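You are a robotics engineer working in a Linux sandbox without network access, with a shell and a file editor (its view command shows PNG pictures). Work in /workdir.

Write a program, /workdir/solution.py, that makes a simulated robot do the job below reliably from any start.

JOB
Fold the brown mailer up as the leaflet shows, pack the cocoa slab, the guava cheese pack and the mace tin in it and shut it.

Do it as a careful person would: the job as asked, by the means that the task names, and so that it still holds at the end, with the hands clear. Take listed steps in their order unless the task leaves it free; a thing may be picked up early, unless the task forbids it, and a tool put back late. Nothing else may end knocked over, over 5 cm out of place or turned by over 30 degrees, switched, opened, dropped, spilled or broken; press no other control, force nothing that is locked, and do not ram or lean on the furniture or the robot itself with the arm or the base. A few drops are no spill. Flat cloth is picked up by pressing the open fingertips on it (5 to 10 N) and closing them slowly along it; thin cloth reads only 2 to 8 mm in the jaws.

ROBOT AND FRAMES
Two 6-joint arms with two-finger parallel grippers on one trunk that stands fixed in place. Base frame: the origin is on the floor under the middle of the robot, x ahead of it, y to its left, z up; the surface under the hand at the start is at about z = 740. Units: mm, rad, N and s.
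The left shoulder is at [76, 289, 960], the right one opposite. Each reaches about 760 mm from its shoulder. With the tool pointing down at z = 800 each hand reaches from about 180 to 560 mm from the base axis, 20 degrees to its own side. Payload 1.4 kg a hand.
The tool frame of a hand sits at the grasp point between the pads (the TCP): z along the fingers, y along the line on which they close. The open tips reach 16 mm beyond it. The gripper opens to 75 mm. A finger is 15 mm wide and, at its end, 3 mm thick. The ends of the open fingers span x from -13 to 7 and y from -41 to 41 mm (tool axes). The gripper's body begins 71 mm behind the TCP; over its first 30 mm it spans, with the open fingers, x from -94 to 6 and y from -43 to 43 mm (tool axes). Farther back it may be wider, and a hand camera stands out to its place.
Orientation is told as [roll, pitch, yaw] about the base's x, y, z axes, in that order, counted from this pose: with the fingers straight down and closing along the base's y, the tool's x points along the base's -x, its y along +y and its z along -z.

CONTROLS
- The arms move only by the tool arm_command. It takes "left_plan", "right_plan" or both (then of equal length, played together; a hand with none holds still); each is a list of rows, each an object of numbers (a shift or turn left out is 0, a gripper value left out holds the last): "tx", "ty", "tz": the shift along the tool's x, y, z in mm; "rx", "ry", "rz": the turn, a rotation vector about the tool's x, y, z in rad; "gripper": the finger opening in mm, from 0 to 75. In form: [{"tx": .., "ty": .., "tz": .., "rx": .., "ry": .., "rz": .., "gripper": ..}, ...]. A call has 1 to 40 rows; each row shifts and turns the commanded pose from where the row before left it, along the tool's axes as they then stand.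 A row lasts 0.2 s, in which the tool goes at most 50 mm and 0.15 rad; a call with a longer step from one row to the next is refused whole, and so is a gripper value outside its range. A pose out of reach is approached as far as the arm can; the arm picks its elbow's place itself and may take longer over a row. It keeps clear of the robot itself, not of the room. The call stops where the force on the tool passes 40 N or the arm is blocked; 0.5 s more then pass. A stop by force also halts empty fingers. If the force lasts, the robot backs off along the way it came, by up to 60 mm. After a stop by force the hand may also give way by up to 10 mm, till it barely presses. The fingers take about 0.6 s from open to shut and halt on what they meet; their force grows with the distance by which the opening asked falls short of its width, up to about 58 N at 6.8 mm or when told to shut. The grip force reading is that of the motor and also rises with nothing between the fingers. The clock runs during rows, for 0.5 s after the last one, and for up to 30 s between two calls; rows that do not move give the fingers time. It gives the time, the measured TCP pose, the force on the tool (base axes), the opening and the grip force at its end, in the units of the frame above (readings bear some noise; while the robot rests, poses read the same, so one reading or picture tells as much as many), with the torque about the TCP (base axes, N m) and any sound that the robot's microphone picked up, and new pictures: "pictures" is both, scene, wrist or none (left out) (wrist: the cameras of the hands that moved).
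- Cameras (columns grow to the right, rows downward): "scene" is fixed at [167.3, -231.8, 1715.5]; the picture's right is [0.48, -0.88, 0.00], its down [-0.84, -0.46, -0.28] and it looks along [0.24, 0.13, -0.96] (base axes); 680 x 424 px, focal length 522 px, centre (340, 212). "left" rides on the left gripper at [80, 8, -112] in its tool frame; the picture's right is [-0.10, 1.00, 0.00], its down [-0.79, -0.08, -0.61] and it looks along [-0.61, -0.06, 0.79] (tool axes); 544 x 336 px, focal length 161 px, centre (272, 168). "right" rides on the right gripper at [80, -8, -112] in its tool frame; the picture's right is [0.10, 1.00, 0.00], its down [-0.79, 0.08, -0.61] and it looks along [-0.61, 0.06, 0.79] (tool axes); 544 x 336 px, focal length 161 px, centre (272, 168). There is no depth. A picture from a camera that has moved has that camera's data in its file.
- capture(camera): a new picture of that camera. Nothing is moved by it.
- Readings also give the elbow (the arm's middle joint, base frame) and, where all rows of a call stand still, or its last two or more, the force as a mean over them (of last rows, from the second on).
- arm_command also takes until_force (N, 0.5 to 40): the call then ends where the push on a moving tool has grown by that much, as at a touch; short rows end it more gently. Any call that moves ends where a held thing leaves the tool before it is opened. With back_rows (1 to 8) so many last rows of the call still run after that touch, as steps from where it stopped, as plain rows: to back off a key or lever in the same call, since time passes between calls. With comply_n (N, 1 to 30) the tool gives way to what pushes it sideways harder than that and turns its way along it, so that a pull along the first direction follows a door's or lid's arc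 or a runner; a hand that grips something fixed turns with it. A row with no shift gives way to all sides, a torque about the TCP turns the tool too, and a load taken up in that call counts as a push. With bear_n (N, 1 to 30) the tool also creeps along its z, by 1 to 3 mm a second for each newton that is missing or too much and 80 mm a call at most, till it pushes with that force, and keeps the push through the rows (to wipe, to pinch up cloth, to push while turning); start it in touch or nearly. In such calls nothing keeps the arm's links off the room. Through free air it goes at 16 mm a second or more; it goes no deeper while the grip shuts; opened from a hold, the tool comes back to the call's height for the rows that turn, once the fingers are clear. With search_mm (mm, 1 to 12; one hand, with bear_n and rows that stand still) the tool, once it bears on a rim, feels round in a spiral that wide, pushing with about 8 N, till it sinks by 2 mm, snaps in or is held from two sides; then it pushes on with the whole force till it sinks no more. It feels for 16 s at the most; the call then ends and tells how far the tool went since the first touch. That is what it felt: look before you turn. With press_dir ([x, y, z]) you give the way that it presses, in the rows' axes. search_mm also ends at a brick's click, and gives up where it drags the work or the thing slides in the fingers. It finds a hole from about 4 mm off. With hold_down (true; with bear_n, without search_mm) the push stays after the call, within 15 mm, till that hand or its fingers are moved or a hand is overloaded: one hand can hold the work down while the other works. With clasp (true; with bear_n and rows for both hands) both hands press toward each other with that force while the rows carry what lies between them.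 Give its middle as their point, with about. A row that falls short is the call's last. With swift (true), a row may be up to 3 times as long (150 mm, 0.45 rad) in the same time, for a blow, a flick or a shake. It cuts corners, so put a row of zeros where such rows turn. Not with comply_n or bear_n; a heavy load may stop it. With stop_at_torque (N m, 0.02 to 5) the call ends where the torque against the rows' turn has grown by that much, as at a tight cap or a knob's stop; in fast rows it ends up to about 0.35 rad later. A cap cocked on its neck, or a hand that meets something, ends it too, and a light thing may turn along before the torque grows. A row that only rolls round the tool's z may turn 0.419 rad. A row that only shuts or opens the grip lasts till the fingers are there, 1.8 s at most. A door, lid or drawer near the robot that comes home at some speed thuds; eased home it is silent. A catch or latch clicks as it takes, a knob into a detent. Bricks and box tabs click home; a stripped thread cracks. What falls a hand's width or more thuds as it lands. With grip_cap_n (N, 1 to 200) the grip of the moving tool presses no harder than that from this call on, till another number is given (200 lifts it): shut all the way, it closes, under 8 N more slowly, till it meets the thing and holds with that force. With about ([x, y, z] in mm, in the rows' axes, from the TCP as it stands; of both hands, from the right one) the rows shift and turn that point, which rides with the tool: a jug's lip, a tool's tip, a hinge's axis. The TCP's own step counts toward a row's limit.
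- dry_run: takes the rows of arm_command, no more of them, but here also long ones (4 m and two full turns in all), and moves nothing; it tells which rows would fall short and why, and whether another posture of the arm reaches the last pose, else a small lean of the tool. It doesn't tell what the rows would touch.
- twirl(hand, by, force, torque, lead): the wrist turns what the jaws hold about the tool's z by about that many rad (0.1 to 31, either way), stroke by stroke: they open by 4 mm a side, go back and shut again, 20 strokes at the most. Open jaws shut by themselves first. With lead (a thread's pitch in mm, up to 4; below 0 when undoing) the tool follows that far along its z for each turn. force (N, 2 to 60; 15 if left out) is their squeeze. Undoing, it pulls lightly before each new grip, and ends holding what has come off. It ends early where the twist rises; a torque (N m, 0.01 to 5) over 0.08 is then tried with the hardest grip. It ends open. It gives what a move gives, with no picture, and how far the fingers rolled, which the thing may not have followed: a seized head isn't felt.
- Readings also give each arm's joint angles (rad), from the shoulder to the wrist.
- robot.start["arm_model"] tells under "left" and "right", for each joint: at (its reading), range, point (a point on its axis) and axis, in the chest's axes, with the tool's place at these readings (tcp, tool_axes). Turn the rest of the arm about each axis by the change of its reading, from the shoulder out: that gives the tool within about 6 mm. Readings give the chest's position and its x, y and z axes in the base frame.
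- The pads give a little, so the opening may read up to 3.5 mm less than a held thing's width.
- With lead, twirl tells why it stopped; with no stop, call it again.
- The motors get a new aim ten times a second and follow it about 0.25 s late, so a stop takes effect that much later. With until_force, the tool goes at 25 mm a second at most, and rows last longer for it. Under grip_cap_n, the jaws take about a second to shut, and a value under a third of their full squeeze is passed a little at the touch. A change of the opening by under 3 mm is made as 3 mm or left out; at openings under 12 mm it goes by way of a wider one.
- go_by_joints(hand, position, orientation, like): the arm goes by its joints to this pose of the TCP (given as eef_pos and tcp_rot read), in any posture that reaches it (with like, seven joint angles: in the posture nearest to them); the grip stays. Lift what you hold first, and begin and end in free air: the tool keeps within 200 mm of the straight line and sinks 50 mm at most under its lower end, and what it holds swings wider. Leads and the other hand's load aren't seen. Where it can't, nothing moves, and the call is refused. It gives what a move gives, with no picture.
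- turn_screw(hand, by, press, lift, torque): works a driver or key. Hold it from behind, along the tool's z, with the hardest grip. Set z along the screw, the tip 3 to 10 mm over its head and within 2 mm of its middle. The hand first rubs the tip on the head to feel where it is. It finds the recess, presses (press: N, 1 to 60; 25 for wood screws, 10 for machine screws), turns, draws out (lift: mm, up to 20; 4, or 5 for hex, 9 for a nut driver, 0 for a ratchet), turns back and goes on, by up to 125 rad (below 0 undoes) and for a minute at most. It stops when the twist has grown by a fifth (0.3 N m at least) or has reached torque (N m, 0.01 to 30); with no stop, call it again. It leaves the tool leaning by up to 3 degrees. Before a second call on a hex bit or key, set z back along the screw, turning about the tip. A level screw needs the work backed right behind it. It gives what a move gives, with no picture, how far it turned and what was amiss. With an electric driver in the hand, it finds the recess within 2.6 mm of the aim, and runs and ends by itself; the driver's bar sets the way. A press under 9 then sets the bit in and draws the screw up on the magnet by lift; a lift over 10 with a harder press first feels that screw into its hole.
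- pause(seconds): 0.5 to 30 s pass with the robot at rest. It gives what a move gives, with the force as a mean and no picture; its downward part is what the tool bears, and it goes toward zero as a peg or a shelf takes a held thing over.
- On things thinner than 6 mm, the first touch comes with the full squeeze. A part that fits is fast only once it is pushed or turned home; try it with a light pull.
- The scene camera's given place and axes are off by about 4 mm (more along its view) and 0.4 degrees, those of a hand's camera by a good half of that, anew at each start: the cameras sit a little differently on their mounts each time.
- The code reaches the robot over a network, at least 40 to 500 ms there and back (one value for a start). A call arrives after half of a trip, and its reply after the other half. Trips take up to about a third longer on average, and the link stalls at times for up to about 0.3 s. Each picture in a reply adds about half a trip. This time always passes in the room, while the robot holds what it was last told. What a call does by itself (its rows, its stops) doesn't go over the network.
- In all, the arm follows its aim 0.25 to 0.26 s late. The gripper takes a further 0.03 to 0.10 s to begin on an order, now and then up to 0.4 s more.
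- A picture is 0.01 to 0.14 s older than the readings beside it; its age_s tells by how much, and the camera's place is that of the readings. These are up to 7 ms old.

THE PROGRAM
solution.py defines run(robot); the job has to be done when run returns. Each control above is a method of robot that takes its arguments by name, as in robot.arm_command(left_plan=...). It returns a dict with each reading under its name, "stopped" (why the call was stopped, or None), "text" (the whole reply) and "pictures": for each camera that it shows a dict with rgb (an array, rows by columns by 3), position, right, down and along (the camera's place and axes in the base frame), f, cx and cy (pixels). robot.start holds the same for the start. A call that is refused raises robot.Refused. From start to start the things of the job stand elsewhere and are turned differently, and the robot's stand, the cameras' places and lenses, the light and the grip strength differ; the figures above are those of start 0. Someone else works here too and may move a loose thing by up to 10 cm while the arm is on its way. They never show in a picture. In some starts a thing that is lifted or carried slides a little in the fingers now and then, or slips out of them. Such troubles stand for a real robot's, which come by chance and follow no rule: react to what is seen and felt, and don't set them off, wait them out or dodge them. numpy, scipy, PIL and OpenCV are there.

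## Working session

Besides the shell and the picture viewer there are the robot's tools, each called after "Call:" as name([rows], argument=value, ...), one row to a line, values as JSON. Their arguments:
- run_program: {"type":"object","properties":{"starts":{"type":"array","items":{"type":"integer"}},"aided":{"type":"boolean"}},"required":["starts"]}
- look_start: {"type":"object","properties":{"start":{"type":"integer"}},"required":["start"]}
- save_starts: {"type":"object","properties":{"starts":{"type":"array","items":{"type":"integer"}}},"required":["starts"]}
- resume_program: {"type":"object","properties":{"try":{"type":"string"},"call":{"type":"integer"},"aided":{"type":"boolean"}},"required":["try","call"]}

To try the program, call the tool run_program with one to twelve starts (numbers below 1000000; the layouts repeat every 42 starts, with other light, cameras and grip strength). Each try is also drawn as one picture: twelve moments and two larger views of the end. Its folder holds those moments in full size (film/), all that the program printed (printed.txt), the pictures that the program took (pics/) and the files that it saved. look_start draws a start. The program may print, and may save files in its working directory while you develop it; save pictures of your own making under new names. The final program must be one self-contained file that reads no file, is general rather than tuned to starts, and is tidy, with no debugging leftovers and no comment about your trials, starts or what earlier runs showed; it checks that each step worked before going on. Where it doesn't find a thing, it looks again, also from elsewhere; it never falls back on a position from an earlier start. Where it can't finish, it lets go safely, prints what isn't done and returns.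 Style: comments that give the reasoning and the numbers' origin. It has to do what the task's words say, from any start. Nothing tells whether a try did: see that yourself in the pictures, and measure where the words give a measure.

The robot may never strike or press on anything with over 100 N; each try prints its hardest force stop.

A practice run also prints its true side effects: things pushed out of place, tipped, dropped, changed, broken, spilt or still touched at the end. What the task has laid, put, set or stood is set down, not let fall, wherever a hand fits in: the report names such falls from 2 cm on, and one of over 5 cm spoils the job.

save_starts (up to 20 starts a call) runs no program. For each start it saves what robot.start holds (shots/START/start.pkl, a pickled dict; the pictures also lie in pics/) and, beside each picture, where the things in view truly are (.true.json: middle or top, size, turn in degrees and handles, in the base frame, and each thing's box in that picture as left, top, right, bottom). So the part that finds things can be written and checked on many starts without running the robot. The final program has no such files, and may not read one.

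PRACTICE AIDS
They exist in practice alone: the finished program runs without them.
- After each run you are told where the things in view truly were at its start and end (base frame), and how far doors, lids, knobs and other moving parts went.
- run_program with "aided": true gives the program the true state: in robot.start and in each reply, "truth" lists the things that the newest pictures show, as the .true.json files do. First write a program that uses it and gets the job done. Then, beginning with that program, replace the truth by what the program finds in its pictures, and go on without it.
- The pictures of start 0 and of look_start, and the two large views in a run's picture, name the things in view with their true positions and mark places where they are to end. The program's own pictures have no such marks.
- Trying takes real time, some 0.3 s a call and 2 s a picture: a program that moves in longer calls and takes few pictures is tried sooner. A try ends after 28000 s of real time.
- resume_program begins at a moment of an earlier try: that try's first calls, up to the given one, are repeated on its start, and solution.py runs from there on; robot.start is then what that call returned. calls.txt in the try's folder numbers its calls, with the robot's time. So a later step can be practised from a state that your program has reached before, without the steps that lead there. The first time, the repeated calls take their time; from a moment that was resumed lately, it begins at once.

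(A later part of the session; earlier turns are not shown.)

Call:
run_program(starts=[45,70,48,78,50,64,2,33,37,15,23,30], aided=true)

```text
start 45: the program ran to its end; ended at 1243 s after 475 calls; force stops 0; side effects: none; picture: runs/083_start45/film.png
truly, at the start (base frame, mm): brown mailer middle [393.0, -39.0, 741.0], turned -135.0 degrees; cocoa slab middle [492.0, 321.0, 748.0], turned 96.0 degrees; brown mailer inside top [396.0, -42.0, 743.0], turned -135.0 degrees; guava cheese pack middle [613.0, 189.0, 748.0], turned 21.0 degrees; mace tin middle [626.0, -364.0, 748.0], turned -76.0 degrees; brown mailer front wall middle [334.0, 21.0, 741.0], turned to 0.0 degrees (shut 90.0, open 0.0); brown mailer left front ear middle [407.0, 92.0, 741.0], turned to -0.0 degrees (shut 90.0, open 0.0); brown mailer right front ear middle [262.0, -52.0, 741.0], turned to -0.0 degrees (shut 90.0, open 0.0); brown mailer left outer wall middle [475.0, 43.0, 741.0], turned to -0.0 degrees (shut 90.0, open 0.0); brown mailer right wall top middle [285.0, -146.0, 741.0], turned to -0.0 degrees (shut 90.0, open 0.0); brown mailer right outer wall middle [310.0, -120.0, 741.0], turned to -0.0 degrees (shut 90.0, open 0.0); brown mailer right inner wall middle [260.0, -170.0, 741.0], turned to -0.0 degrees (shut 90.0, open 0.0); brown mailer left wall top middle [501.0, 68.0, 741.0], turned to -0.0 degrees (shut 90.0, open 0.0); brown mailer left inner wall middle [525.0, 93.0, 741.0], turned to -0.0 degrees (shut 90.0, open 0.0); brown mailer right back ear middle [378.0, -170.0, 741.0], turned to 0.0 degrees (shut 90.0, open 0.0); brown mailer left back ear middle [524.0, -25.0, 741.0], turned to 0.0 degrees (shut 90.0, open 0.0)
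truly, at the end (base frame, mm): brown mailer left wall top middle [388.0, 85.0, 806.0], turned to 93.1 degrees (shut 90.0, open 0.0); brown mailer right wall top middle [378.0, -76.0, 807.0], turned to 90.2 degrees (shut 90.0, open 0.0); brown mailer left outer wall middle [388.0, 88.0, 774.0], turned to 89.6 degrees (shut 90.0, open 0.0); brown mailer left inner wall middle [387.0, 81.0, 774.0], turned to 86.3 degrees (shut 90.0, open 0.0); brown mailer right outer wall middle [378.0, -79.0, 774.0], turned to 89.6 degrees (shut 90.0, open 0.0); brown mailer right inner wall middle [378.0, -72.0, 775.0], turned to 89.2 degrees (shut 90.0, open 0.0); brown mailer lid middle [383.0, 4.0, 804.0], turned to 91.5 degrees (shut 90.0, open 0.0); brown mailer front wall middle [331.0, 8.0, 774.0], turned to 89.2 degrees (shut 90.0, open 0.0)
truly, parts that move: brown mailer front wall turns from 90 (shut) to 0 (open) degrees: 0 at the start, 0 to 154.3 on the way, 89.2 at the end; brown mailer left front ear turns from 90 (shut) to 0 (open) degrees: -0 at the start, -56.4 to 140.3 on the way, 89.4 at the end; brown mailer right front ear turns from 90 (shut) to 0 (open) degrees: -0 at the start, -56.4 to 141.8 on the way, 89.4 at the end; brown mailer left outer wall turns from 90 (shut) to 0 (open) degrees: -0 at the start, -0 to 90.4 on the way, 89.6 at the end; brown mailer right wall top turns from 90 (shut) to 0 (open) degrees: -0 at the start, -0 to 98.1 on the way, 90.2 at the end; brown mailer right outer wall turns from 90 (shut) to 0 (open) degrees: -0 at the start, -0 to 90.4 on the way, 89.6 at the end; brown mailer right inner wall turns from 90 (shut) to 0 (open) degrees: -0 at the start, -0 to 110 on the way, 89.2 at the end; brown mailer left wall top turns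 from 90 (shut) to 0 (open) degrees: -0 at the start, -0 to 99 on the way, 93.1 at the end
   223 MISHAP the hand does not get to the mailer
0@0[] 1@46[1,1,1] 2@76[6] 3@160[2] 4@188[3] 5@241[1] 6@250[1,1,1] 7@301[1,1,1] 8@349[1] 9@363[1] 10@377[1] 11@391[1] 12@408[1] 13@425[1,1] DONE n=475 1240s real 1697s

start 70: the program ran to its end; ended at 1103 s after 510 calls; force stops 0; side effects: none; picture: runs/083_start70/film.png
truly, at the start (base frame, mm): brown mailer middle [376.0, -84.0, 741.0], turned -105.0 degrees; cocoa slab middle [424.0, 182.0, 748.0], turned 58.0 degrees; brown mailer inside top [379.0, -85.0, 743.0], turned -105.0 degrees; guava cheese pack middle [584.0, 276.0, 748.0], turned 77.0 degrees; mace tin middle [589.0, -315.0, 748.0], turned 84.0 degrees; brown mailer right front ear middle [270.0, -162.0, 741.0], turned to -0.0 degrees (shut 90.0, open 0.0); brown mailer right outer wall middle [346.0, -196.0, 741.0], turned to -0.0 degrees (shut 90.0, open 0.0); brown mailer right wall top middle [337.0, -230.0, 741.0], turned to -0.0 degrees (shut 90.0, open 0.0); brown mailer left front ear middle [321.0, 37.0, 741.0], turned to -0.0 degrees (shut 90.0, open 0.0); brown mailer right inner wall middle [329.0, -264.0, 741.0], turned to -0.0 degrees (shut 90.0, open 0.0); brown mailer left inner wall middle [423.0, 97.0, 741.0], turned to -0.0 degrees (shut 90.0, open 0.0); brown mailer front wall middle [295.0, -62.0, 741.0], turned to 0.0 degrees (shut 90.0, open 0.0); brown mailer left wall top middle [414.0, 63.0, 741.0], turned to -0.0 degrees (shut 90.0, open 0.0); brown mailer left outer wall middle [405.0, 29.0, 741.0], turned to -0.0 degrees (shut 90.0, open 0.0); brown mailer right back ear middle [430.0, -204.0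, 741.0], turned to 0.0 degrees (shut 90.0, open 0.0); brown mailer back wall middle [457.0, -105.0, 741.0], turned to -0.0 degrees (shut 90.0, open 0.0)
truly, at the end (base frame, mm): brown mailer middle [412.0, 6.0, 741.0], turned -92.0 degrees; brown mailer left wall top middle [414.0, 86.0, 807.0], turned to 88.3 degrees (shut 90.0, open 0.0); brown mailer right wall top middle [410.0, -74.0, 807.0], turned to 89.0 degrees (shut 90.0, open 0.0); brown mailer left outer wall middle [414.0, 89.0, 774.0], turned to 89.6 degrees (shut 90.0, open 0.0); brown mailer left inner wall middle [414.0, 82.0, 775.0], turned to 91.1 degrees (shut 90.0, open 0.0); brown mailer right outer wall middle [410.0, -78.0, 774.0], turned to 89.6 degrees (shut 90.0, open 0.0); brown mailer right inner wall middle [410.0, -71.0, 775.0], turned to 90.3 degrees (shut 90.0, open 0.0); brown mailer lid middle [412.0, 6.0, 804.0], turned to 91.5 degrees (shut 90.0, open 0.0); brown mailer front wall middle [360.0, 7.0, 774.0], turned to 89.2 degrees (shut 90.0, open 0.0); brown mailer back wall middle [463.0, 4.0, 774.0], turned to 91.2 degrees (shut 90.0, open 0.0)
truly, parts that move: brown mailer right front ear turns from 90 (shut) to 0 (open) degrees: -0 at the start, -62.1 to 142.1 on the way, 89.4 at the end; brown mailer right outer wall turns from 90 (shut) to 0 (open) degrees: -0 at the start, -0 to 90.4 on the way, 89.6 at the end; brown mailer right wall top turns from 90 (shut) to 0 (open) degrees: -0 at the start, -0 to 99 on the way, 89 at the end; brown mailer left front ear turns from 90 (shut) to 0 (open) degrees: -0 at the start, -62.1 to 140.6 on the way, 89.4 at the end; brown mailer right inner wall turns from 90 (shut) to 0 (open) degrees: -0 at the start, -0 to 110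 on the way, 90.3 at the end; brown mailer left inner wall turns from 90 (shut) to 0 (open) degrees: -0 at the start, -0 to 112.5 on the way, 91.1 at the end; brown mailer front wall turns from 90 (shut) to 0 (open) degrees: 0 at the start, 0 to 156.1 on the way, 89.2 at the end; brown mailer left wall top turns from 90 (shut) to 0 (open) degrees: -0 at the start, -0 to 99.1 on the way, 88.3 at the end
   64 set_aside STOP row 4 (left hand): the held thing left the tool; the commanded pose is 
   282 MISHAP forced
   298 lock_side/squeeze_side/stroke_side STOP row 3 (left hand): the held thing left the tool; the commanded pose is 
   348 MISHAP forced
   408 insist/put_in STOP row 8 (right hand): the held thing left the tool; the commanded pose is
0@0[] 1@46[0,1,3] 2@88[3] 3@145[4] 4@195[2] 5@230[1] 6@239[1,1,2] 7@310[1,1,2] 8@369[1] 9@383[1] 10@397[2] 11@426[1] 12@443[1] 13@460[1,1] DONE n=510 1103s real 1499s

start 48: the program ran to its end; ended at 1120 s after 552 calls; force stops 0; side effects: none; picture: runs/083_start48/film.png
truly, at the start (base frame, mm): brown mailer middle [296.0, -125.0, 741.0], turned 134.0 degrees; cocoa slab middle [415.0, 99.0, 748.0], turned 129.0 degrees; brown mailer inside top [293.0, -128.0, 743.0], turned 134.0 degrees; guava cheese pack middle [338.0, 227.0, 748.0], turned 12.0 degrees; mace tin middle [273.0, -498.0, 748.0], turned -145.0 degrees; brown mailer right front ear middle [285.0, 6.0, 741.0], turned to -0.0 degrees (shut 90.0, open 0.0); brown mailer right outer wall middle [216.0, -41.0, 741.0], turned to -0.0 degrees (shut 90.0, open 0.0); brown mailer right wall top middle [191.0, -16.0, 741.0], turned to -0.0 degrees (shut 90.0, open 0.0); brown mailer left back ear middle [307.0, -257.0, 741.0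], turned to 0.0 degrees (shut 90.0, open 0.0); brown mailer right inner wall middle [167.0, 10.0, 741.0], turned to -0.0 degrees (shut 90.0, open 0.0); brown mailer front wall middle [356.0, -68.0, 741.0], turned to 0.0 degrees (shut 90.0, open 0.0); brown mailer left outer wall middle [376.0, -209.0, 741.0], turned to -0.0 degrees (shut 90.0, open 0.0); brown mailer left lid wing middle [242.0, -309.0, 741.0], turned to 0.0 degrees (shut 90.0, open 0.0); brown mailer left wall top middle [401.0, -235.0, 741.0], turned to -0.0 degrees (shut 90.0, open 0.0); brown mailer back wall middle [235.0, -184.0, 741.0], turned to -0.0 degrees (shut 90.0, open 0.0); brown mailer left inner wall middle [425.0, -260.0, 741.0], turned to -0.0 degrees (shut 90.0, open 0.0)
truly, at the end (base frame, mm): brown mailer right wall top middle [387.0, -86.0, 807.0], turned to 87.4 degrees (shut 90.0, open 0.0); brown mailer left wall top middle [400.0, 74.0, 807.0], turned to 87.1 degrees (shut 90.0, open 0.0); brown mailer right outer wall middle [387.0, -89.0, 774.0], turned to 89.6 degrees (shut 90.0, open 0.0); brown mailer right inner wall middle [388.0, -82.0, 775.0], turned to 92.0 degrees (shut 90.0, open 0.0); brown mailer left outer wall middle [401.0, 78.0, 774.0], turned to 89.6 degrees (shut 90.0, open 0.0); brown mailer left inner wall middle [400.0, 71.0, 775.0], turned to 92.2 degrees (shut 90.0, open 0.0); brown mailer lid middle [394.0, -6.0, 804.0], turned to 91.5 degrees (shut 90.0, open 0.0); brown mailer front wall middle [342.0, -1.0, 774.0], turned to 89.2 degrees (shut 90.0, open 0.0)
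truly, parts that move: brown mailer right front ear turns from 90 (shut) to 0 (open) degrees: -0 at the start, -57.3 to 141 on the way, 89.4 at the end; brown mailer right outer wall turns from 90 (shut) to 0 (open) degrees: -0 at the start, -0 to 90.4 on the way, 89.6 at the end; brown mailer right wall top turns from 90 (shut) to 0 (open) degrees: -0 at the start, -0 to 98.1 on the way, 87.4 at the end; brown mailer left back ear turns from 90 (shut) to 0 (open) degrees: 0 at the start, -42.3 to 157.6 on the way, 89.5 at the end; brown mailer right inner wall turns from 90 (shut) to 0 (open) degrees: -0 at the start, -0 to 111.5 on the way, 92 at the end; brown mailer front wall turns from 90 (shut) to 0 (open) degrees: 0 at the start, 0 to 154.6 on the way, 89.2 at the end; brown mailer left outer wall turns from 90 (shut) to 0 (open) degrees: -0 at the start, -0 to 90.4 on the way, 89.6 at the end; brown mailer left lid wing turns from 90 (shut) to 0 (open) degrees: 0 at the start, 0 to 172 on the way, 94.8 at the end
0@0[] 1@92[0,1,1] 2@112[9] 3@223[4] 4@275[2] 5@311[1] 6@320[1,1,1] 7@373[1,1,1] 8@421[1] 9@435[1] 10@449[1] 11@465[1] 12@485[1] 13@502[1,1] DONE n=552 1119s real 1571s

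start 78: the program ran to its end; ended at 1166 s after 530 calls; force stops 0; side effects: none; picture: runs/083_start78/film.png
truly, at the start (base frame, mm): brown mailer middle [269.0, -56.0, 741.0], turned -138.0 degrees; cocoa slab middle [241.0, 285.0, 748.0], turned -178.0 degrees; brown mailer inside top [271.0, -59.0, 743.0], turned -138.0 degrees; guava cheese pack middle [378.0, 276.0, 748.0], turned 177.0 degrees; mace tin middle [264.0, -390.0, 748.0], turned 46.0 degrees; brown mailer back wall middle [324.0, -119.0, 741.0], turned to -0.0 degrees (shut 90.0, open 0.0); brown mailer left front ear middle [290.0, 74.0, 741.0], turned to -0.0 degrees (shut 90.0, open 0.0); brown mailer right back ear middle [247.0, -186.0, 741.0], turned to 0.0 degrees (shut 90.0, open 0.0); brown mailer lid middle [379.0, -180.0, 741.0], turned to -0.0 degrees (shut 90.0, open 0.0); brown mailer left back ear middle [400.0, -49.0, 741.0], turned to 0.0 degrees (shut 90.0, open 0.0); brown mailer left wall top middle [382.0, 45.0, 741.0], turned to -0.0 degrees (shut 90.0, open 0.0); brown mailer left inner wall middle [408.0, 68.0, 741.0], turned to -0.0 degrees (shut 90.0, open 0.0); brown mailer right lid wing middle [307.0, -244.0, 741.0], turned to 0.0 degrees (shut 90.0, open 0.0); brown mailer left outer wall middle [355.0, 21.0, 741.0], turned to -0.0 degrees (shut 90.0, open 0.0); brown mailer right outer wall middle [182.0, -133.0, 741.0], turned to -0.0 degrees (shut 90.0, open 0.0); brown mailer left lid wing middle [451.0, -116.0, 741.0], turned to 0.0 degrees (shut 90.0, open 0.0)
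truly, at the end (base frame, mm): brown mailer left wall top middle [412.0, 83.0, 807.0], turned to 89.0 degrees (shut 90.0, open 0.0); brown mailer right wall top middle [402.0, -77.0, 807.0], turned to 88.8 degrees (shut 90.0, open 0.0); brown mailer left outer wall middle [412.0, 87.0, 774.0], turned to 89.6 degrees (shut 90.0, open 0.0); brown mailer left inner wall middle [411.0, 80.0, 775.0], turned to 90.3 degrees (shut 90.0, open 0.0); brown mailer right outer wall middle [402.0, -80.0, 774.0], turned to 89.6 degrees (shut 90.0, open 0.0); brown mailer right inner wall middle [402.0, -73.0, 775.0], turned to 90.6 degrees (shut 90.0, open 0.0); brown mailer lid middle [407.0, 3.0, 804.0], turned to 91.5 degrees (shut 90.0, open 0.0); brown mailer front wall middle [355.0, 6.0, 774.0], turned to 89.2 degrees (shut 90.0, open 0.0)
truly, parts that move: brown mailer back wall turns from 90 (shut) to 0 (open) degrees: -0 at the start, -0.4 to 154.7 on the way, 91.2 at the end; brown mailer left front ear turns from 90 (shut) to 0 (open) degrees: -0 at the start, -49.2 to 138.4 on the way, 89.4 at the end; brown mailer right back ear turns from 90 (shut) to 0 (open) degrees: 0 at the start, -53 to 166.7 on the way, 89.5 at the end; brown mailer lid turns from 90 (shut) to 0 (open) degrees: -0 at the start, -9.5 to 91.5 on the way, 91.5 at the end; brown mailer left back ear turns from 90 (shut) to 0 (open) degrees: 0 at the start, -53 to 158.3 on the way, 89.5 at the end; brown mailer left wall top turns from 90 (shut) to 0 (open) degrees: -0 at the start, -0 to 99 on the way, 89 at the end; brown mailer left inner wall turns from 90 (shut) to 0 (open) degrees: -0 at the start, -0 to 110.3 on the way, 90.3 at the end; brown mailer right lid wing turns from 90 (shut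) to 0 (open) degrees: 0 at the start, 0 to 172 on the way, 95.4 at the end
   196 insist/prise_front CLIP right row 2: would meet the robot's body; short by 7.0 mm and 0.017 rad)
0@0[] 1@92[1,1,1] 2@124[4] 3@190[5] 4@254[2] 5@292[1] 6@301[1,1,1] 7@354[1,1,1] 8@404[1] 9@418[1] 10@432[1] 11@446[1] 12@463[1] 13@480[1,1] DONE n=530 1165s real 1565s

start 50: the program ran to its end; ended at 1030 s after 452 calls; force stops 0; side effects: none; picture: runs/083_start50/film.png
truly, at the start (base frame, mm): brown mailer middle [307.0, 55.0, 741.0], turned -107.0 degrees; cocoa slab middle [229.0, 371.0, 748.0], turned -114.0 degrees; brown mailer inside top [311.0, 54.0, 743.0], turned -107.0 degrees; guava cheese pack middle [323.0, 327.0, 748.0], turned 154.0 degrees; mace tin middle [404.0, -180.0, 748.0], turned 87.0 degrees; brown mailer left inner wall middle [362.0, 233.0, 741.0], turned to -0.0 degrees (shut 90.0, open 0.0); brown mailer left wall top middle [352.0, 200.0, 741.0], turned to -0.0 degrees (shut 90.0, open 0.0); brown mailer left front ear middle [258.0, 177.0, 741.0], turned to -0.0 degrees (shut 90.0, open 0.0); brown mailer left outer wall middle [341.0, 166.0, 741.0], turned to -0.0 degrees (shut 90.0, open 0.0); brown mailer right outer wall middle [273.0, -56.0, 741.0], turned to -0.0 degrees (shut 90.0, open 0.0); brown mailer right wall top middle [263.0, -90.0, 741.0], turned to -0.0 degrees (shut 90.0, open 0.0); brown mailer right front ear middle [198.0, -19.0, 741.0], turned to -0.0 degrees (shut 90.0, open 0.0); brown mailer right inner wall middle [252.0, -124.0, 741.0], turned to -0.0 degrees (shut 90.0, open 0.0); brown mailer right back ear middle [356.0, -68.0, 741.0], turned to 0.0 degrees (shut 90.0, open 0.0); brown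 mailer left back ear middle [416.0, 129.0, 741.0], turned to 0.0 degrees (shut 90.0, open 0.0); brown mailer front wall middle [227.0, 79.0, 741.0], turned to 0.0 degrees (shut 90.0, open 0.0)
truly, at the end (base frame, mm): brown mailer left wall top middle [399.0, 80.0, 807.0], turned to 89.0 degrees (shut 90.0, open 0.0); brown mailer right wall top middle [384.0, -80.0, 807.0], turned to 88.3 degrees (shut 90.0, open 0.0); brown mailer left outer wall middle [399.0, 83.0, 774.0], turned to 89.6 degrees (shut 90.0, open 0.0); brown mailer right outer wall middle [383.0, -83.0, 774.0], turned to 89.6 degrees (shut 90.0, open 0.0); brown mailer left inner wall middle [398.0, 76.0, 775.0], turned to 90.4 degrees (shut 90.0, open 0.0); brown mailer right inner wall middle [384.0, -76.0, 775.0], turned to 91.1 degrees (shut 90.0, open 0.0); brown mailer lid middle [391.0, 0.0, 804.0], turned to 91.5 degrees (shut 90.0, open 0.0); brown mailer front wall middle [339.0, 5.0, 774.0], turned to 89.2 degrees (shut 90.0, open 0.0); leaflet middle [727.0, 146.0, 873.0], turned -82.0 degrees
truly, parts that move: brown mailer left inner wall turns from 90 (shut) to 0 (open) degrees: -0 at the start, -0 to 109.3 on the way, 90.4 at the end; brown mailer left wall top turns from 90 (shut) to 0 (open) degrees: -0 at the start, -0 to 99 on the way, 89 at the end; brown mailer left front ear turns from 90 (shut) to 0 (open) degrees: -0 at the start, -63.7 to 141.3 on the way, 89.4 at the end; brown mailer left outer wall turns from 90 (shut) to 0 (open) degrees: -0 at the start, -0 to 90.4 on the way, 89.6 at the end; brown mailer right outer wall turns from 90 (shut) to 0 (open) degrees: -0 at the start, -0 to 90.4 on the way, 89.6 at the end; brown mailer right wall top turns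 from 90 (shut) to 0 (open) degrees: -0 at the start, -0 to 98.5 on the way, 88.3 at the end; brown mailer right front ear turns from 90 (shut) to 0 (open) degrees: -0 at the start, -63.7 to 138.9 on the way, 89.4 at the end; brown mailer right inner wall turns from 90 (shut) to 0 (open) degrees: -0 at the start, -0 to 111 on the way, 91.1 at the end
0@0[] 1@46[1,1,1] 2@76[2] 3@124[2] 4@152[2] 5@187[1] 6@196[1,1,2] 7@280[1,1,1] 8@325[1] 9@339[1] 10@353[1] 11@367[1] 12@385[1] 13@402[1,1] DONE n=452 1029s real 1451s

start 64: the program ran to its end; ended at 1003 s after 450 calls; force stops 0; side effects: none; picture: runs/083_start64/film.png
truly, at the start (base frame, mm): brown mailer middle [489.0, -30.0, 741.0], turned 41.0 degrees; cocoa slab middle [651.0, 362.0, 748.0], turned 72.0 degrees; brown mailer inside top [486.0, -27.0, 743.0], turned 41.0 degrees; guava cheese pack middle [300.0, 380.0, 748.0], turned 39.0 degrees; mace tin middle [468.0, -304.0, 748.0], turned 169.0 degrees; brown mailer left back ear middle [357.0, -35.0, 741.0], turned to 0.0 degrees (shut 90.0, open 0.0); brown mailer left wall top middle [374.0, -130.0, 741.0], turned to -0.0 degrees (shut 90.0, open 0.0); brown mailer left inner wall middle [348.0, -153.0, 741.0], turned to -0.0 degrees (shut 90.0, open 0.0); brown mailer left outer wall middle [401.0, -106.0, 741.0], turned to -0.0 degrees (shut 90.0, open 0.0); brown mailer left lid wing middle [307.0, 32.0, 741.0], turned to 0.0 degrees (shut 90.0, open 0.0); brown mailer left front ear middle [466.0, -160.0, 741.0], turned to -0.0 degrees (shut 90.0, open 0.0); brown mailer back wall middle [434.0, 33.0, 741.0], turned to -0.0 degrees (shut 90.0, open 0.0); brown mailer tuck flap middle [328.0, 154.0, 741.0], turned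 to -0.0 degrees (shut 90.0, open 0.0); brown mailer lid middle [379.0, 95.0, 741.0], turned to -0.0 degrees (shut 90.0, open 0.0); brown mailer front wall middle [544.0, -93.0, 741.0], turned to 0.0 degrees (shut 90.0, open 0.0); brown mailer right lid wing middle [452.0, 158.0, 741.0], turned to 0.0 degrees (shut 90.0, open 0.0)
truly, at the end (base frame, mm): brown mailer left wall top middle [404.0, 86.0, 806.0], turned to 92.8 degrees (shut 90.0, open 0.0); brown mailer right wall top middle [405.0, -75.0, 807.0], turned to 89.9 degrees (shut 90.0, open 0.0); brown mailer left outer wall middle [404.0, 89.0, 774.0], turned to 89.6 degrees (shut 90.0, open 0.0); brown mailer left inner wall middle [404.0, 82.0, 775.0], turned to 86.6 degrees (shut 90.0, open 0.0); brown mailer right outer wall middle [405.0, -78.0, 774.0], turned to 89.6 degrees (shut 90.0, open 0.0); brown mailer right inner wall middle [405.0, -71.0, 775.0], turned to 89.4 degrees (shut 90.0, open 0.0); brown mailer lid middle [405.0, 5.0, 804.0], turned to 91.5 degrees (shut 90.0, open 0.0); brown mailer front wall middle [353.0, 5.0, 774.0], turned to 89.2 degrees (shut 90.0, open 0.0); brown mailer back wall middle [455.0, 6.0, 774.0], turned to 91.1 degrees (shut 90.0, open 0.0)
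truly, parts that move: brown mailer left back ear turns from 90 (shut) to 0 (open) degrees: 0 at the start, -40.2 to 157.5 on the way, 89.5 at the end; brown mailer left wall top turns from 90 (shut) to 0 (open) degrees: -0 at the start, -0 to 98.8 on the way, 92.8 at the end; brown mailer left inner wall turns from 90 (shut) to 0 (open) degrees: -0 at the start, -0 to 110.3 on the way, 86.6 at the end; brown mailer left outer wall turns from 90 (shut) to 0 (open) degrees: -0 at the start, -0 to 90.4 on the way, 89.6 at the end; brown mailer left lid wing turns from 90 (shut) to 0 (open) degrees: 0 at the start, 0 to 172 on the way, 95.2 at the end; brown mailer left front ear turns from 90 (shut) to 0 (open) degrees: -0 at the start, -68.4 to 139.8 on the way, 89.4 at the end; brown mailer back wall turns from 90 (shut) to 0 (open) degrees: -0 at the start, -0.1 to 151.3 on the way, 91.1 at the end; brown mailer tuck flap turns from 90 (shut) to 0 (open) degrees: -0 at the start, -0.6 to 124.5 on the way, 88.1 at the end
0@0[] 1@46[0,1,0] 2@56[6] 3@140[3] 4@180[2] 5@215[1] 6@224[1,1,1] 7@276[1,1,1] 8@324[1] 9@338[1] 10@352[1] 11@366[1] 12@383[1] 13@400[1,1] DONE n=450 1002s real 1482s

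start 2: the program ran to its end; ended at 989 s after 456 calls; force stops 0; side effects: none; picture: runs/083_start2/film.png
truly, at the start (base frame, mm): brown mailer middle [340.0, -126.0, 741.0], turned -102.0 degrees; cocoa slab middle [306.0, 180.0, 748.0], turned -119.0 degrees; brown mailer inside top [344.0, -126.0, 743.0], turned -102.0 degrees; guava cheese pack middle [521.0, 42.0, 748.0], turned -76.0 degrees; mace tin middle [362.0, -436.0, 748.0], turned -143.0 degrees; brown mailer right wall top middle [309.0, -274.0, 741.0], turned to -0.0 degrees (shut 90.0, open 0.0); brown mailer right outer wall middle [317.0, -239.0, 741.0], turned to -0.0 degrees (shut 90.0, open 0.0); brown mailer right inner wall middle [302.0, -308.0, 741.0], turned to -0.0 degrees (shut 90.0, open 0.0); brown mailer right back ear middle [400.0, -243.0, 741.0], turned to 0.0 degrees (shut 90.0, open 0.0); brown mailer right front ear middle [239.0, -209.0, 741.0], turned to -0.0 degrees (shut 90.0, open 0.0); brown mailer right lid wing middle [483.0, -254.0, 741.0], turned to 0.0 degrees (shut 90.0, open 0.0); brown mailer back wall middle [423.0, -143.0, 741.0], turned to -0.0 degrees (shut 90.0, open 0.0); brown mailer left front ear middle [281.0, -8.0, 741.0], turned to -0.0 degrees (shut 90.0, open 0.0); brown mailer front wall middle [259.0, -109.0, 741.0], turned to 0.0 degrees (shut 90.0, open 0.0); brown mailer left wall top middle [372.0, 23.0, 741.0], turned to -0.0 degrees (shut 90.0, open 0.0); brown mailer left inner wall middle [379.0, 57.0, 741.0], turned to -0.0 degrees (shut 90.0, open 0.0)
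truly, at the end (base frame, mm): brown mailer middle [394.0, -5.0, 741.0], turned -90.0 degrees; brown mailer right wall top middle [394.0, -85.0, 807.0], turned to 89.4 degrees (shut 90.0, open 0.0); brown mailer left wall top middle [394.0, 76.0, 807.0], turned to 87.6 degrees (shut 90.0, open 0.0); brown mailer right outer wall middle [394.0, -88.0, 774.0], turned to 89.6 degrees (shut 90.0, open 0.0); brown mailer left outer wall middle [394.0, 79.0, 774.0], turned to 89.6 degrees (shut 90.0, open 0.0); brown mailer right inner wall middle [394.0, -81.0, 775.0], turned to 89.9 degrees (shut 90.0, open 0.0); brown mailer left inner wall middle [394.0, 72.0, 775.0], turned to 91.8 degrees (shut 90.0, open 0.0); brown mailer lid middle [394.0, -4.0, 804.0], turned to 91.5 degrees (shut 90.0, open 0.0); brown mailer front wall middle [342.0, -5.0, 774.0], turned to 89.2 degrees (shut 90.0, open 0.0); brown mailer back wall middle [445.0, -4.0, 774.0], turned to 91.2 degrees (shut 90.0, open 0.0); leaflet middle [733.0, -137.0, 873.0], turned -95.0 degrees
truly, parts that move: brown mailer right wall top turns from 90 (shut) to 0 (open) degrees: -0 at the start, -0 to 98.5 on the way, 89.4 at the end; brown mailer right outer wall turns from 90 (shut) to 0 (open) degrees: -0 at the start, -0 to 90.4 on the way, 89.6 at the end; brown mailer right inner wall turns from 90 (shut) to 0 (open) degrees: -0 at the start, -0 to 112.4 on the way, 89.9 at the end; brown mailer right back ear turns from 90 (shut) to 0 (open) degrees: 0 at the start, -40.6 to 163.2 on the way, 89.5 at the end; brown mailer right front ear turns from 90 (shut) to 0 (open) degrees: -0 at the start, -48.5 to 141.5 on the way, 89.4 at the end; brown mailer right lid wing turns from 90 (shut) to 0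 (open) degrees: 0 at the start, 0 to 172 on the way, 95.1 at the end; brown mailer back wall turns from 90 (shut) to 0 (open) degrees: -0 at the start, -0.1 to 151.4 on the way, 91.2 at the end; brown mailer left front ear turns from 90 (shut) to 0 (open) degrees: -0 at the start, -48.5 to 139.8 on the way, 89.4 at the end
   68 set_aside STOP row 9 (left hand): the held thing left the tool; the commanded pose is 
   154 insist/prise_front CLIP right row 8: would meet the robot's body; short by 4.0 mm and 0.017 rad)
   321 lock_side/squeeze_side/stroke_side STOP row 4 (right hand): the held thing left the tool; the commanded pose is
0@0[] 1@46[0,2,2] 2@82[4] 3@148[2] 4@176[2] 5@212[1] 6@221[1,1,1] 7@275[1,1,1] 8@330[1] 9@344[1] 10@358[1] 11@372[1] 12@389[1] 13@406[1,1] DONE n=456 988s real 1425s

start 33: the program ran to its end; ended at 1004 s after 467 calls; force stops 0; side effects: none; picture: runs/083_start33/film.png
truly, at the start (base frame, mm): brown mailer middle [387.0, -231.0, 741.0], turned -67.0 degrees; cocoa slab middle [335.0, 109.0, 748.0], turned 109.0 degrees; brown mailer inside top [391.0, -229.0, 743.0], turned -67.0 degrees; guava cheese pack middle [443.0, 239.0, 748.0], turned -145.0 degrees; mace tin middle [232.0, -441.0, 748.0], turned 176.0 degrees; brown mailer left inner wall middle [316.0, -58.0, 741.0], turned to -0.0 degrees (shut 90.0, open 0.0); brown mailer left wall top middle [329.0, -91.0, 741.0], turned to -0.0 degrees (shut 90.0, open 0.0); brown mailer left outer wall middle [343.0, -124.0, 741.0], turned to -0.0 degrees (shut 90.0, open 0.0); brown mailer right front ear middle [351.0, -357.0, 741.0], turned to -0.0 degrees (shut 90.0, open 0.0); brown mailer front wall middle [310.0, -263.0, 741.0], turned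 to 0.0 degrees (shut 90.0, open 0.0); brown mailer left front ear middle [272.0, -168.0, 741.0], turned to -0.0 degrees (shut 90.0, open 0.0); brown mailer left back ear middle [424.0, -104.0, 741.0], turned to 0.0 degrees (shut 90.0, open 0.0); brown mailer right outer wall middle [432.0, -338.0, 741.0], turned to -0.0 degrees (shut 90.0, open 0.0); brown mailer right wall top middle [446.0, -371.0, 741.0], turned to -0.0 degrees (shut 90.0, open 0.0); brown mailer right inner wall middle [459.0, -403.0, 741.0], turned to -0.0 degrees (shut 90.0, open 0.0); brown mailer left lid wing middle [504.0, -79.0, 741.0], turned to 0.0 degrees (shut 90.0, open 0.0)
truly, at the end (base frame, mm): brown mailer left wall top middle [382.0, 78.0, 807.0], turned to 88.2 degrees (shut 90.0, open 0.0); brown mailer right wall top middle [385.0, -82.0, 807.0], turned to 88.2 degrees (shut 90.0, open 0.0); brown mailer left outer wall middle [382.0, 82.0, 774.0], turned to 89.6 degrees (shut 90.0, open 0.0); brown mailer right outer wall middle [385.0, -85.0, 774.0], turned to 89.6 degrees (shut 90.0, open 0.0); brown mailer left inner wall middle [382.0, 75.0, 775.0], turned to 91.2 degrees (shut 90.0, open 0.0); brown mailer right inner wall middle [385.0, -78.0, 775.0], turned to 91.1 degrees (shut 90.0, open 0.0); brown mailer lid middle [384.0, -2.0, 804.0], turned to 91.5 degrees (shut 90.0, open 0.0); brown mailer front wall middle [331.0, -3.0, 774.0], turned to 89.2 degrees (shut 90.0, open 0.0)
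truly, parts that move: brown mailer left inner wall turns from 90 (shut) to 0 (open) degrees: -0 at the start, -0 to 113.5 on the way, 91.2 at the end; brown mailer left wall top turns from 90 (shut) to 0 (open) degrees: -0 at the start, -0 to 98.3 on the way, 88.2 at the end; brown mailer left outer wall turns from 90 (shut) to 0 (open) degrees: -0 at the start, -0 to 90.4 on the way, 89.6 at the end; brown mailer right front ear turns from 90 (shut) to 0 (open) degrees: -0 at the start, -47.9 to 138.5 on the way, 89.4 at the end; brown mailer front wall turns from 90 (shut) to 0 (open) degrees: 0 at the start, 0 to 151.9 on the way, 89.2 at the end; brown mailer left front ear turns from 90 (shut) to 0 (open) degrees: -0 at the start, -47.9 to 142.5 on the way, 89.4 at the end; brown mailer left back ear turns from 90 (shut) to 0 (open) degrees: 0 at the start, -50.3 to 165.4 on the way, 89.5 at the end; brown mailer right outer wall turns from 90 (shut) to 0 (open) degrees: -0 at the start, -0 to 90.4 on the way, 89.6 at the end
0@0[] 1@46[2,1,1] 2@87[4] 3@153[3] 4@194[2] 5@229[1] 6@238[1,1,1] 7@290[1,1,1] 8@341[1] 9@355[1] 10@369[1] 11@383[1] 12@400[1] 13@417[1,1] DONE n=467 1004s real 1463s

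start 37: the program ran to its end; ended at 188 s after 115 calls; force stops 0; side effects: none; picture: runs/083_start37/film.png
truly, at the start (base frame, mm): brown mailer middle [313.0, -20.0, 741.0], turned -78.0 degrees; cocoa slab middle [287.0, 393.0, 748.0], turned -164.0 degrees; brown mailer inside top [317.0, -19.0, 743.0], turned -78.0 degrees; guava cheese pack middle [417.0, 202.0, 748.0], turned -132.0 degrees; mace tin middle [294.0, -333.0, 748.0], turned -162.0 degrees; brown mailer front wall middle [232.0, -36.0, 741.0], turned to 0.0 degrees (shut 90.0, open 0.0); brown mailer right front ear middle [253.0, -137.0, 741.0], turned to -0.0 degrees (shut 90.0, open 0.0); brown mailer right outer wall middle [337.0, -133.0, 741.0], turned to -0.0 degrees (shut 90.0, open 0.0); brown mailer right wall top middle [344.0, -169.0, 741.0], turned to -0.0 degrees (shut 90.0, open 0.0); brown mailer left front ear middle [212.0, 64.0, 741.0], turned to -0.0 degrees (shut 90.0, open 0.0); brown mailer back wall middle [396.0, -3.0, 741.0], turned to -0.0 degrees (shut 90.0, open 0.0); brown mailer right back ear middle [415.0, -104.0, 741.0], turned to 0.0 degrees (shut 90.0, open 0.0); brown mailer left outer wall middle [290.0, 94.0, 741.0], turned to -0.0 degrees (shut 90.0, open 0.0); brown mailer left inner wall middle [276.0, 163.0, 741.0], turned to -0.0 degrees (shut 90.0, open 0.0); brown mailer right inner wall middle [351.0, -203.0, 741.0], turned to -0.0 degrees (shut 90.0, open 0.0); brown mailer left wall top middle [283.0, 129.0, 741.0], turned to -0.0 degrees (shut 90.0, open 0.0)
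truly, at the end (base frame, mm): brown mailer middle [313.0, -20.0, 741.0], turned -78.0 degrees; cocoa slab middle [287.0, 393.0, 748.0], turned -164.0 degrees; brown mailer inside top [317.0, -19.0, 743.0], turned -78.0 degrees; guava cheese pack middle [355.0, 360.0, 748.0], turned -168.0 degrees; mace tin middle [366.0, -354.0, 748.0], turned 170.0 degrees; brown mailer right front ear middle [253.0, -137.0, 741.0], turned to -0.0 degrees (shut 90.0, open 0.0); brown mailer right wall top middle [344.0, -169.0, 741.0], turned to -0.0 degrees (shut 90.0, open 0.0); brown mailer right inner wall middle [351.0, -203.0, 741.0], turned to -0.0 degrees (shut 90.0, open 0.0); brown mailer left inner wall middle [276.0, 163.0, 741.0], turned to -0.0 degrees (shut 90.0, open 0.0); brown mailer right outer wall middle [337.0, -133.0, 741.0], turned to -0.0 degrees (shut 90.0, open 0.0); brown mailer left wall top middle [283.0, 129.0, 741.0], turned to -0.0 degrees (shut 90.0, open 0.0); brown mailer right back ear middle [415.0, -104.0, 741.0], turned to 0.0 degrees (shut 90.0, open 0.0); brown mailer front wall middle [232.0, -36.0, 741.0], turned to 0.0 degrees (shut 90.0, open 0.0); brown mailer left outer wall middle [290.0, 94.0, 741.0], turned to -0.0 degrees (shut 90.0, open 0.0); brown mailer left back ear middle [374.0, 97.0, 741.0], turned to 0.0 degrees (shut 90.0, open 0.0); brown mailer back wall middle [396.0, -3.0, 741.0], turned to -0.0 degrees (shut 90.0, open 0.0)
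truly, parts that move: brown mailer front wall turns from 90 (shut) to 0 (open) degrees: 0 at the start, 0 to 0 on the way, 0 at the end; brown mailer right front ear turns from 90 (shut) to 0 (open) degrees: -0 at the start, -0 to -0 on the way, -0 at the end; brown mailer right outer wall turns from 90 (shut) to 0 (open) degrees: -0 at the start, -0 to -0 on the way, -0 at the end; brown mailer right wall top turns from 90 (shut) to 0 (open) degrees: -0 at the start, -0 to -0 on the way, -0 at the end; brown mailer left front ear turns from 90 (shut) to 0 (open) degrees: -0 at the start, -0 to -0 on the way, -0 at the end; brown mailer back wall turns from 90 (shut) to 0 (open) degrees: -0 at the start, -0 to -0 on the way, -0 at the end; brown mailer right back ear turns from 90 (shut) to 0 (open) degrees: 0 at the start, 0 to 0 on the way, 0 at the end; brown mailer left outer wall turns from 90 (shut) to 0 (open) degrees: -0 at the start, -0 to -0 on the way, -0 at the end
0@0[] 1@46[1, 1, 1] FAIL Failed the cocoa slab is not to be seen n=115 187s real 163s

start 15: the program ran to its end; ended at 1139 s after 459 calls; force stops 0; side effects: none; picture: runs/083_start15/film.png
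truly, at the start (base frame, mm): brown mailer middle [488.0, -63.0, 741.0], turned 77.0 degrees; cocoa slab middle [596.0, 205.0, 748.0], turned 81.0 degrees; brown mailer inside top [484.0, -62.0, 743.0], turned 77.0 degrees; guava cheese pack middle [489.0, 318.0, 748.0], turned 131.0 degrees; mace tin middle [434.0, -361.0, 748.0], turned -128.0 degrees; brown mailer right lid wing middle [347.0, 67.0, 741.0], turned to 0.0 degrees (shut 90.0, open 0.0); brown mailer right back ear middle [430.0, 55.0, 741.0], turned to 0.0 degrees (shut 90.0, open 0.0); brown mailer lid middle [325.0, -26.0, 741.0], turned to -0.0 degrees (shut 90.0, open 0.0); brown mailer tuck flap middle [249.0, -9.0, 741.0], turned to -0.0 degrees (shut 90.0, open 0.0); brown mailer left lid wing middle [304.0, -120.0, 741.0], turned to 0.0 degrees (shut 90.0, open 0.0); brown mailer left back ear middle [384.0, -145.0, 741.0], turned to 0.0 degrees (shut 90.0, open 0.0); brown mailer back wall middle [405.0, -44.0, 741.0], turned to -0.0 degrees (shut 90.0, open 0.0); brown mailer right wall top middle [521.0, 85.0, 741.0], turned to -0.0 degrees (shut 90.0, open 0.0); brown mailer right outer wall middle [513.0, 50.0, 741.0], turned to -0.0 degrees (shut 90.0, open 0.0); brown mailer right inner wall middle [529.0, 119.0, 741.0], turned to -0.0 degrees (shut 90.0, open 0.0); brown mailer left outer wall middle [462.0, -176.0, 741.0], turned to -0.0 degrees (shut 90.0, open 0.0)
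truly, at the end (base frame, mm): brown mailer middle [397.0, 3.0, 741.0], turned -92.0 degrees; brown mailer left wall top middle [399.0, 83.0, 807.0], turned to 90.2 degrees (shut 90.0, open 0.0); brown mailer right wall top middle [394.0, -77.0, 807.0], turned to 89.5 degrees (shut 90.0, open 0.0); brown mailer left outer wall middle [399.0, 87.0, 774.0], turned to 89.6 degrees (shut 90.0, open 0.0); brown mailer left inner wall middle [399.0, 79.0, 775.0], turned to 89.2 degrees (shut 90.0, open 0.0); brown mailer right outer wall middle [394.0, -80.0, 774.0], turned to 89.6 degrees (shut 90.0, open 0.0); brown mailer right inner wall middle [394.0, -73.0, 775.0], turned to 89.8 degrees (shut 90.0, open 0.0); brown mailer lid middle [397.0, 3.0, 804.0], turned to 91.5 degrees (shut 90.0, open 0.0); brown mailer front wall middle [345.0, 5.0, 774.0], turned to 89.2 degrees (shut 90.0, open 0.0); brown mailer tuck flap middle [348.0, 5.0, 773.0], turned to 88.1 degrees (shut 90.0, open 0.0); brown mailer back wall middle [447.0, 1.0, 774.0], turned to 91.1 degrees (shut 90.0, open 0.0)
truly, parts that move: brown mailer right lid wing turns from 90 (shut) to 0 (open) degrees: 0 at the start, 0 to 172 on the way, 97.1 at the end; brown mailer right back ear turns from 90 (shut) to 0 (open) degrees: 0 at the start, -40.6 to 172 on the way, 89.5 at the end; brown mailer lid turns from 90 (shut) to 0 (open) degrees: -0 at the start, -9.9 to 91.5 on the way, 91.5 at the end; brown mailer tuck flap turns from 90 (shut) to 0 (open) degrees: -0 at the start, -0.5 to 115.4 on the way, 88.1 at the end; brown mailer left lid wing turns from 90 (shut) to 0 (open) degrees: 0 at the start, 0 to 172 on the way, 95.6 at the end; brown mailer left back ear turns from 90 (shut) to 0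 (open) degrees: 0 at the start, -40.6 to 158.6 on the way, 89.5 at the end; brown mailer back wall turns from 90 (shut) to 0 (open) degrees: -0 at the start, -0.2 to 151.4 on the way, 91.1 at the end; brown mailer right wall top turns from 90 (shut) to 0 (open) degrees: -0 at the start, -0 to 98.9 on the way, 89.5 at the end
   436 insist/tuck/follow STOP row 2 (right hand): the held thing left the tool; the commanded pose is
0@0[] 1@46[0,1,1] 2@66[7] 3@159[2] 4@186[2] 5@221[1] 6@230[1,1,1] 7@282[1,1,1] 8@332[1] 9@346[1] 10@360[1] 11@374[1] 12@391[1] 13@408[1,1] DONE n=459 1137s real 1610s

start 23: the program ran to its end; ended at 1120 s after 463 calls; force stops 0; side effects: none; picture: runs/083_start23/film.png
truly, at the start (base frame, mm): brown mailer middle [420.0, -88.0, 741.0], turned -166.0 degrees; cocoa slab middle [342.0, 262.0, 748.0], turned 4.0 degrees; brown mailer inside top [421.0, -92.0, 743.0], turned -166.0 degrees; guava cheese pack middle [405.0, 143.0, 748.0], turned -94.0 degrees; mace tin middle [669.0, -411.0, 748.0], turned -164.0 degrees; brown mailer right back ear middle [341.0, -193.0, 741.0], turned to 0.0 degrees (shut 90.0, open 0.0); brown mailer right lid wing middle [368.0, -273.0, 741.0], turned to 0.0 degrees (shut 90.0, open 0.0); brown mailer right front ear middle [300.0, -33.0, 741.0], turned to -0.0 degrees (shut 90.0, open 0.0); brown mailer right outer wall middle [307.0, -117.0, 741.0], turned to -0.0 degrees (shut 90.0, open 0.0); brown mailer right wall top middle [272.0, -125.0, 741.0], turned to -0.0 degrees (shut 90.0, open 0.0); brown mailer back wall middle [440.0, -169.0, 741.0], turned to -0.0 degrees (shut 90.0, open 0.0); brown mailer right inner wall middle [239.0, -134.0, 741.0], turned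 to -0.0 degrees (shut 90.0, open 0.0); brown mailer lid middle [461.0, -249.0, 741.0], turned to -0.0 degrees (shut 90.0, open 0.0); brown mailer front wall middle [399.0, -7.0, 741.0], turned to 0.0 degrees (shut 90.0, open 0.0); brown mailer tuck flap middle [480.0, -325.0, 741.0], turned to -0.0 degrees (shut 90.0, open 0.0); brown mailer left lid wing middle [553.0, -225.0, 741.0], turned to 0.0 degrees (shut 90.0, open 0.0)
truly, at the end (base frame, mm): brown mailer middle [383.0, 10.0, 741.0], turned -89.0 degrees; brown mailer left wall top middle [382.0, 91.0, 807.0], turned to 88.9 degrees (shut 90.0, open 0.0); brown mailer right wall top middle [385.0, -70.0, 807.0], turned to 88.4 degrees (shut 90.0, open 0.0); brown mailer left outer wall middle [382.0, 94.0, 774.0], turned to 89.6 degrees (shut 90.0, open 0.0); brown mailer left inner wall middle [382.0, 87.0, 775.0], turned to 90.5 degrees (shut 90.0, open 0.0); brown mailer right outer wall middle [385.0, -73.0, 774.0], turned to 89.6 degrees (shut 90.0, open 0.0); brown mailer right inner wall middle [385.0, -66.0, 775.0], turned to 91.0 degrees (shut 90.0, open 0.0); brown mailer lid middle [383.0, 10.0, 804.0], turned to 91.5 degrees (shut 90.0, open 0.0); brown mailer front wall middle [331.0, 9.0, 774.0], turned to 89.2 degrees (shut 90.0, open 0.0)
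truly, parts that move: brown mailer right back ear turns from 90 (shut) to 0 (open) degrees: 0 at the start, -43.6 to 168.6 on the way, 89.5 at the end; brown mailer right lid wing turns from 90 (shut) to 0 (open) degrees: 0 at the start, 0 to 172 on the way, 96.5 at the end; brown mailer right front ear turns from 90 (shut) to 0 (open) degrees: -0 at the start, -56.3 to 141.5 on the way, 89.4 at the end; brown mailer right outer wall turns from 90 (shut) to 0 (open) degrees: -0 at the start, -0 to 90.4 on the way, 89.6 at the end; brown mailer right wall top turns from 90 (shut) to 0 (open) degrees: -0 at the start, -0 to 98.8 on the way, 88.4 at the end; brown mailer back wall turns from 90 (shut) to 0 (open) degrees: -0 at the start, -0 to 152.2 on the way, 91.2 at the end; brown mailer right inner wall turns from 90 (shut) to 0 (open) degrees: -0 at the start, -0 to 110.2 on the way, 91 at the end; brown mailer lid turns from 90 (shut) to 0 (open) degrees: -0 at the start, -8.9 to 91.5 on the way, 91.5 at the end
0@0[] 1@46[1,1,1] 2@76[6] 3@160[2] 4@188[2] 5@223[1] 6@232[1,1,1] 7@284[1,1,1] 8@337[1] 9@351[1] 10@365[1] 11@379[1] 12@396[1] 13@413[1,1] DONE n=463 1118s real 1573s

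start 30: the program ran to its end; ended at 1023 s after 484 calls; force stops 0; side effects: none; picture: runs/083_start30/film.png
truly, at the start (base frame, mm): brown mailer middle [496.0, 20.0, 741.0], turned 92.0 degrees; cocoa slab middle [577.0, 376.0, 748.0], turned -164.0 degrees; brown mailer inside top [492.0, 20.0, 743.0], turned 92.0 degrees; guava cheese pack middle [654.0, 248.0, 748.0], turned 31.0 degrees; mace tin middle [374.0, -177.0, 748.0], turned -115.0 degrees; brown mailer left lid wing middle [334.0, -83.0, 741.0], turned to 0.0 degrees (shut 90.0, open 0.0); brown mailer left back ear middle [418.0, -86.0, 741.0], turned to 0.0 degrees (shut 90.0, open 0.0); brown mailer lid middle [330.0, 13.0, 741.0], turned to -0.0 degrees (shut 90.0, open 0.0); brown mailer tuck flap middle [251.0, 10.0, 741.0], turned to -0.0 degrees (shut 90.0, open 0.0); brown mailer back wall middle [412.0, 17.0, 741.0], turned to -0.0 degrees (shut 90.0, open 0.0); brown mailer left outer wall middle [501.0, -96.0, 741.0], turned to -0.0 degrees (shut 90.0, open 0.0); brown mailer left wall top middle [502.0, -132.0, 741.0], turned to -0.0 degrees (shut 90.0, open 0.0); brown mailer left inner wall middle [504.0, -167.0, 741.0], turned to -0.0 degrees (shut 90.0, open 0.0); brown mailer right lid wing middle [326.0, 109.0, 741.0], turned to 0.0 degrees (shut 90.0, open 0.0); brown mailer right back ear middle [409.0, 119.0, 741.0], turned to 0.0 degrees (shut 90.0, open 0.0); brown mailer left front ear middle [583.0, -79.0, 741.0], turned to -0.0 degrees (shut 90.0, open 0.0)
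truly, at the end (base frame, mm): brown mailer left wall top middle [404.0, 84.0, 807.0], turned to 89.5 degrees (shut 90.0, open 0.0); brown mailer left outer wall middle [404.0, 88.0, 774.0], turned to 89.6 degrees (shut 90.0, open 0.0); brown mailer right wall top middle [403.0, -76.0, 807.0], turned to 88.9 degrees (shut 90.0, open 0.0); brown mailer left inner wall middle [404.0, 80.0, 775.0], turned to 89.9 degrees (shut 90.0, open 0.0); brown mailer left lid wing middle [405.0, 74.0, 781.0], turned to 95.5 degrees (shut 90.0, open 0.0); brown mailer right outer wall middle [403.0, -80.0, 774.0], turned to 89.6 degrees (shut 90.0, open 0.0); brown mailer right inner wall middle [403.0, -72.0, 775.0], turned to 90.5 degrees (shut 90.0, open 0.0); brown mailer lid middle [404.0, 4.0, 804.0], turned to 91.5 degrees (shut 90.0, open 0.0); brown mailer front wall middle [352.0, 4.0, 774.0], turned to 89.2 degrees (shut 90.0, open 0.0); brown mailer back wall middle [454.0, 4.0, 774.0], turned to 91.2 degrees (shut 90.0, open 0.0)
truly, parts that move: brown mailer left lid wing turns from 90 (shut) to 0 (open) degrees: 0 at the start, 0 to 172 on the way, 95.5 at the end; brown mailer left back ear turns from 90 (shut) to 0 (open) degrees: 0 at the start, -38.6 to 161.8 on the way, 89.5 at the end; brown mailer lid turns from 90 (shut) to 0 (open) degrees: -0 at the start, -10.1 to 91.5 on the way, 91.5 at the end; brown mailer tuck flap turns from 90 (shut) to 0 (open) degrees: -0 at the start, -1.8 to 126.7 on the way, 88.1 at the end; brown mailer back wall turns from 90 (shut) to 0 (open) degrees: -0 at the start, -0 to 150.9 on the way, 91.2 at the end; brown mailer left outer wall turns from 90 (shut) to 0 (open) degrees: -0 at the start, -0 to 90.4 on the way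, 89.6 at the end; brown mailer left wall top turns from 90 (shut) to 0 (open) degrees: -0 at the start, -0 to 98.9 on the way, 89.5 at the end; brown mailer left inner wall turns from 90 (shut) to 0 (open) degrees: -0 at the start, -0 to 109.7 on the way, 89.9 at the end
0@0[] 1@46[0,1,1] 2@66[7] 3@159[4] 4@210[2] 5@245[1] 6@254[1,1,1] 7@309[1,1,1] 8@357[1] 9@372[1] 10@386[1] 11@400[1] 12@417[1] 13@434[1,1] DONE n=484 1022s real 1460s
```

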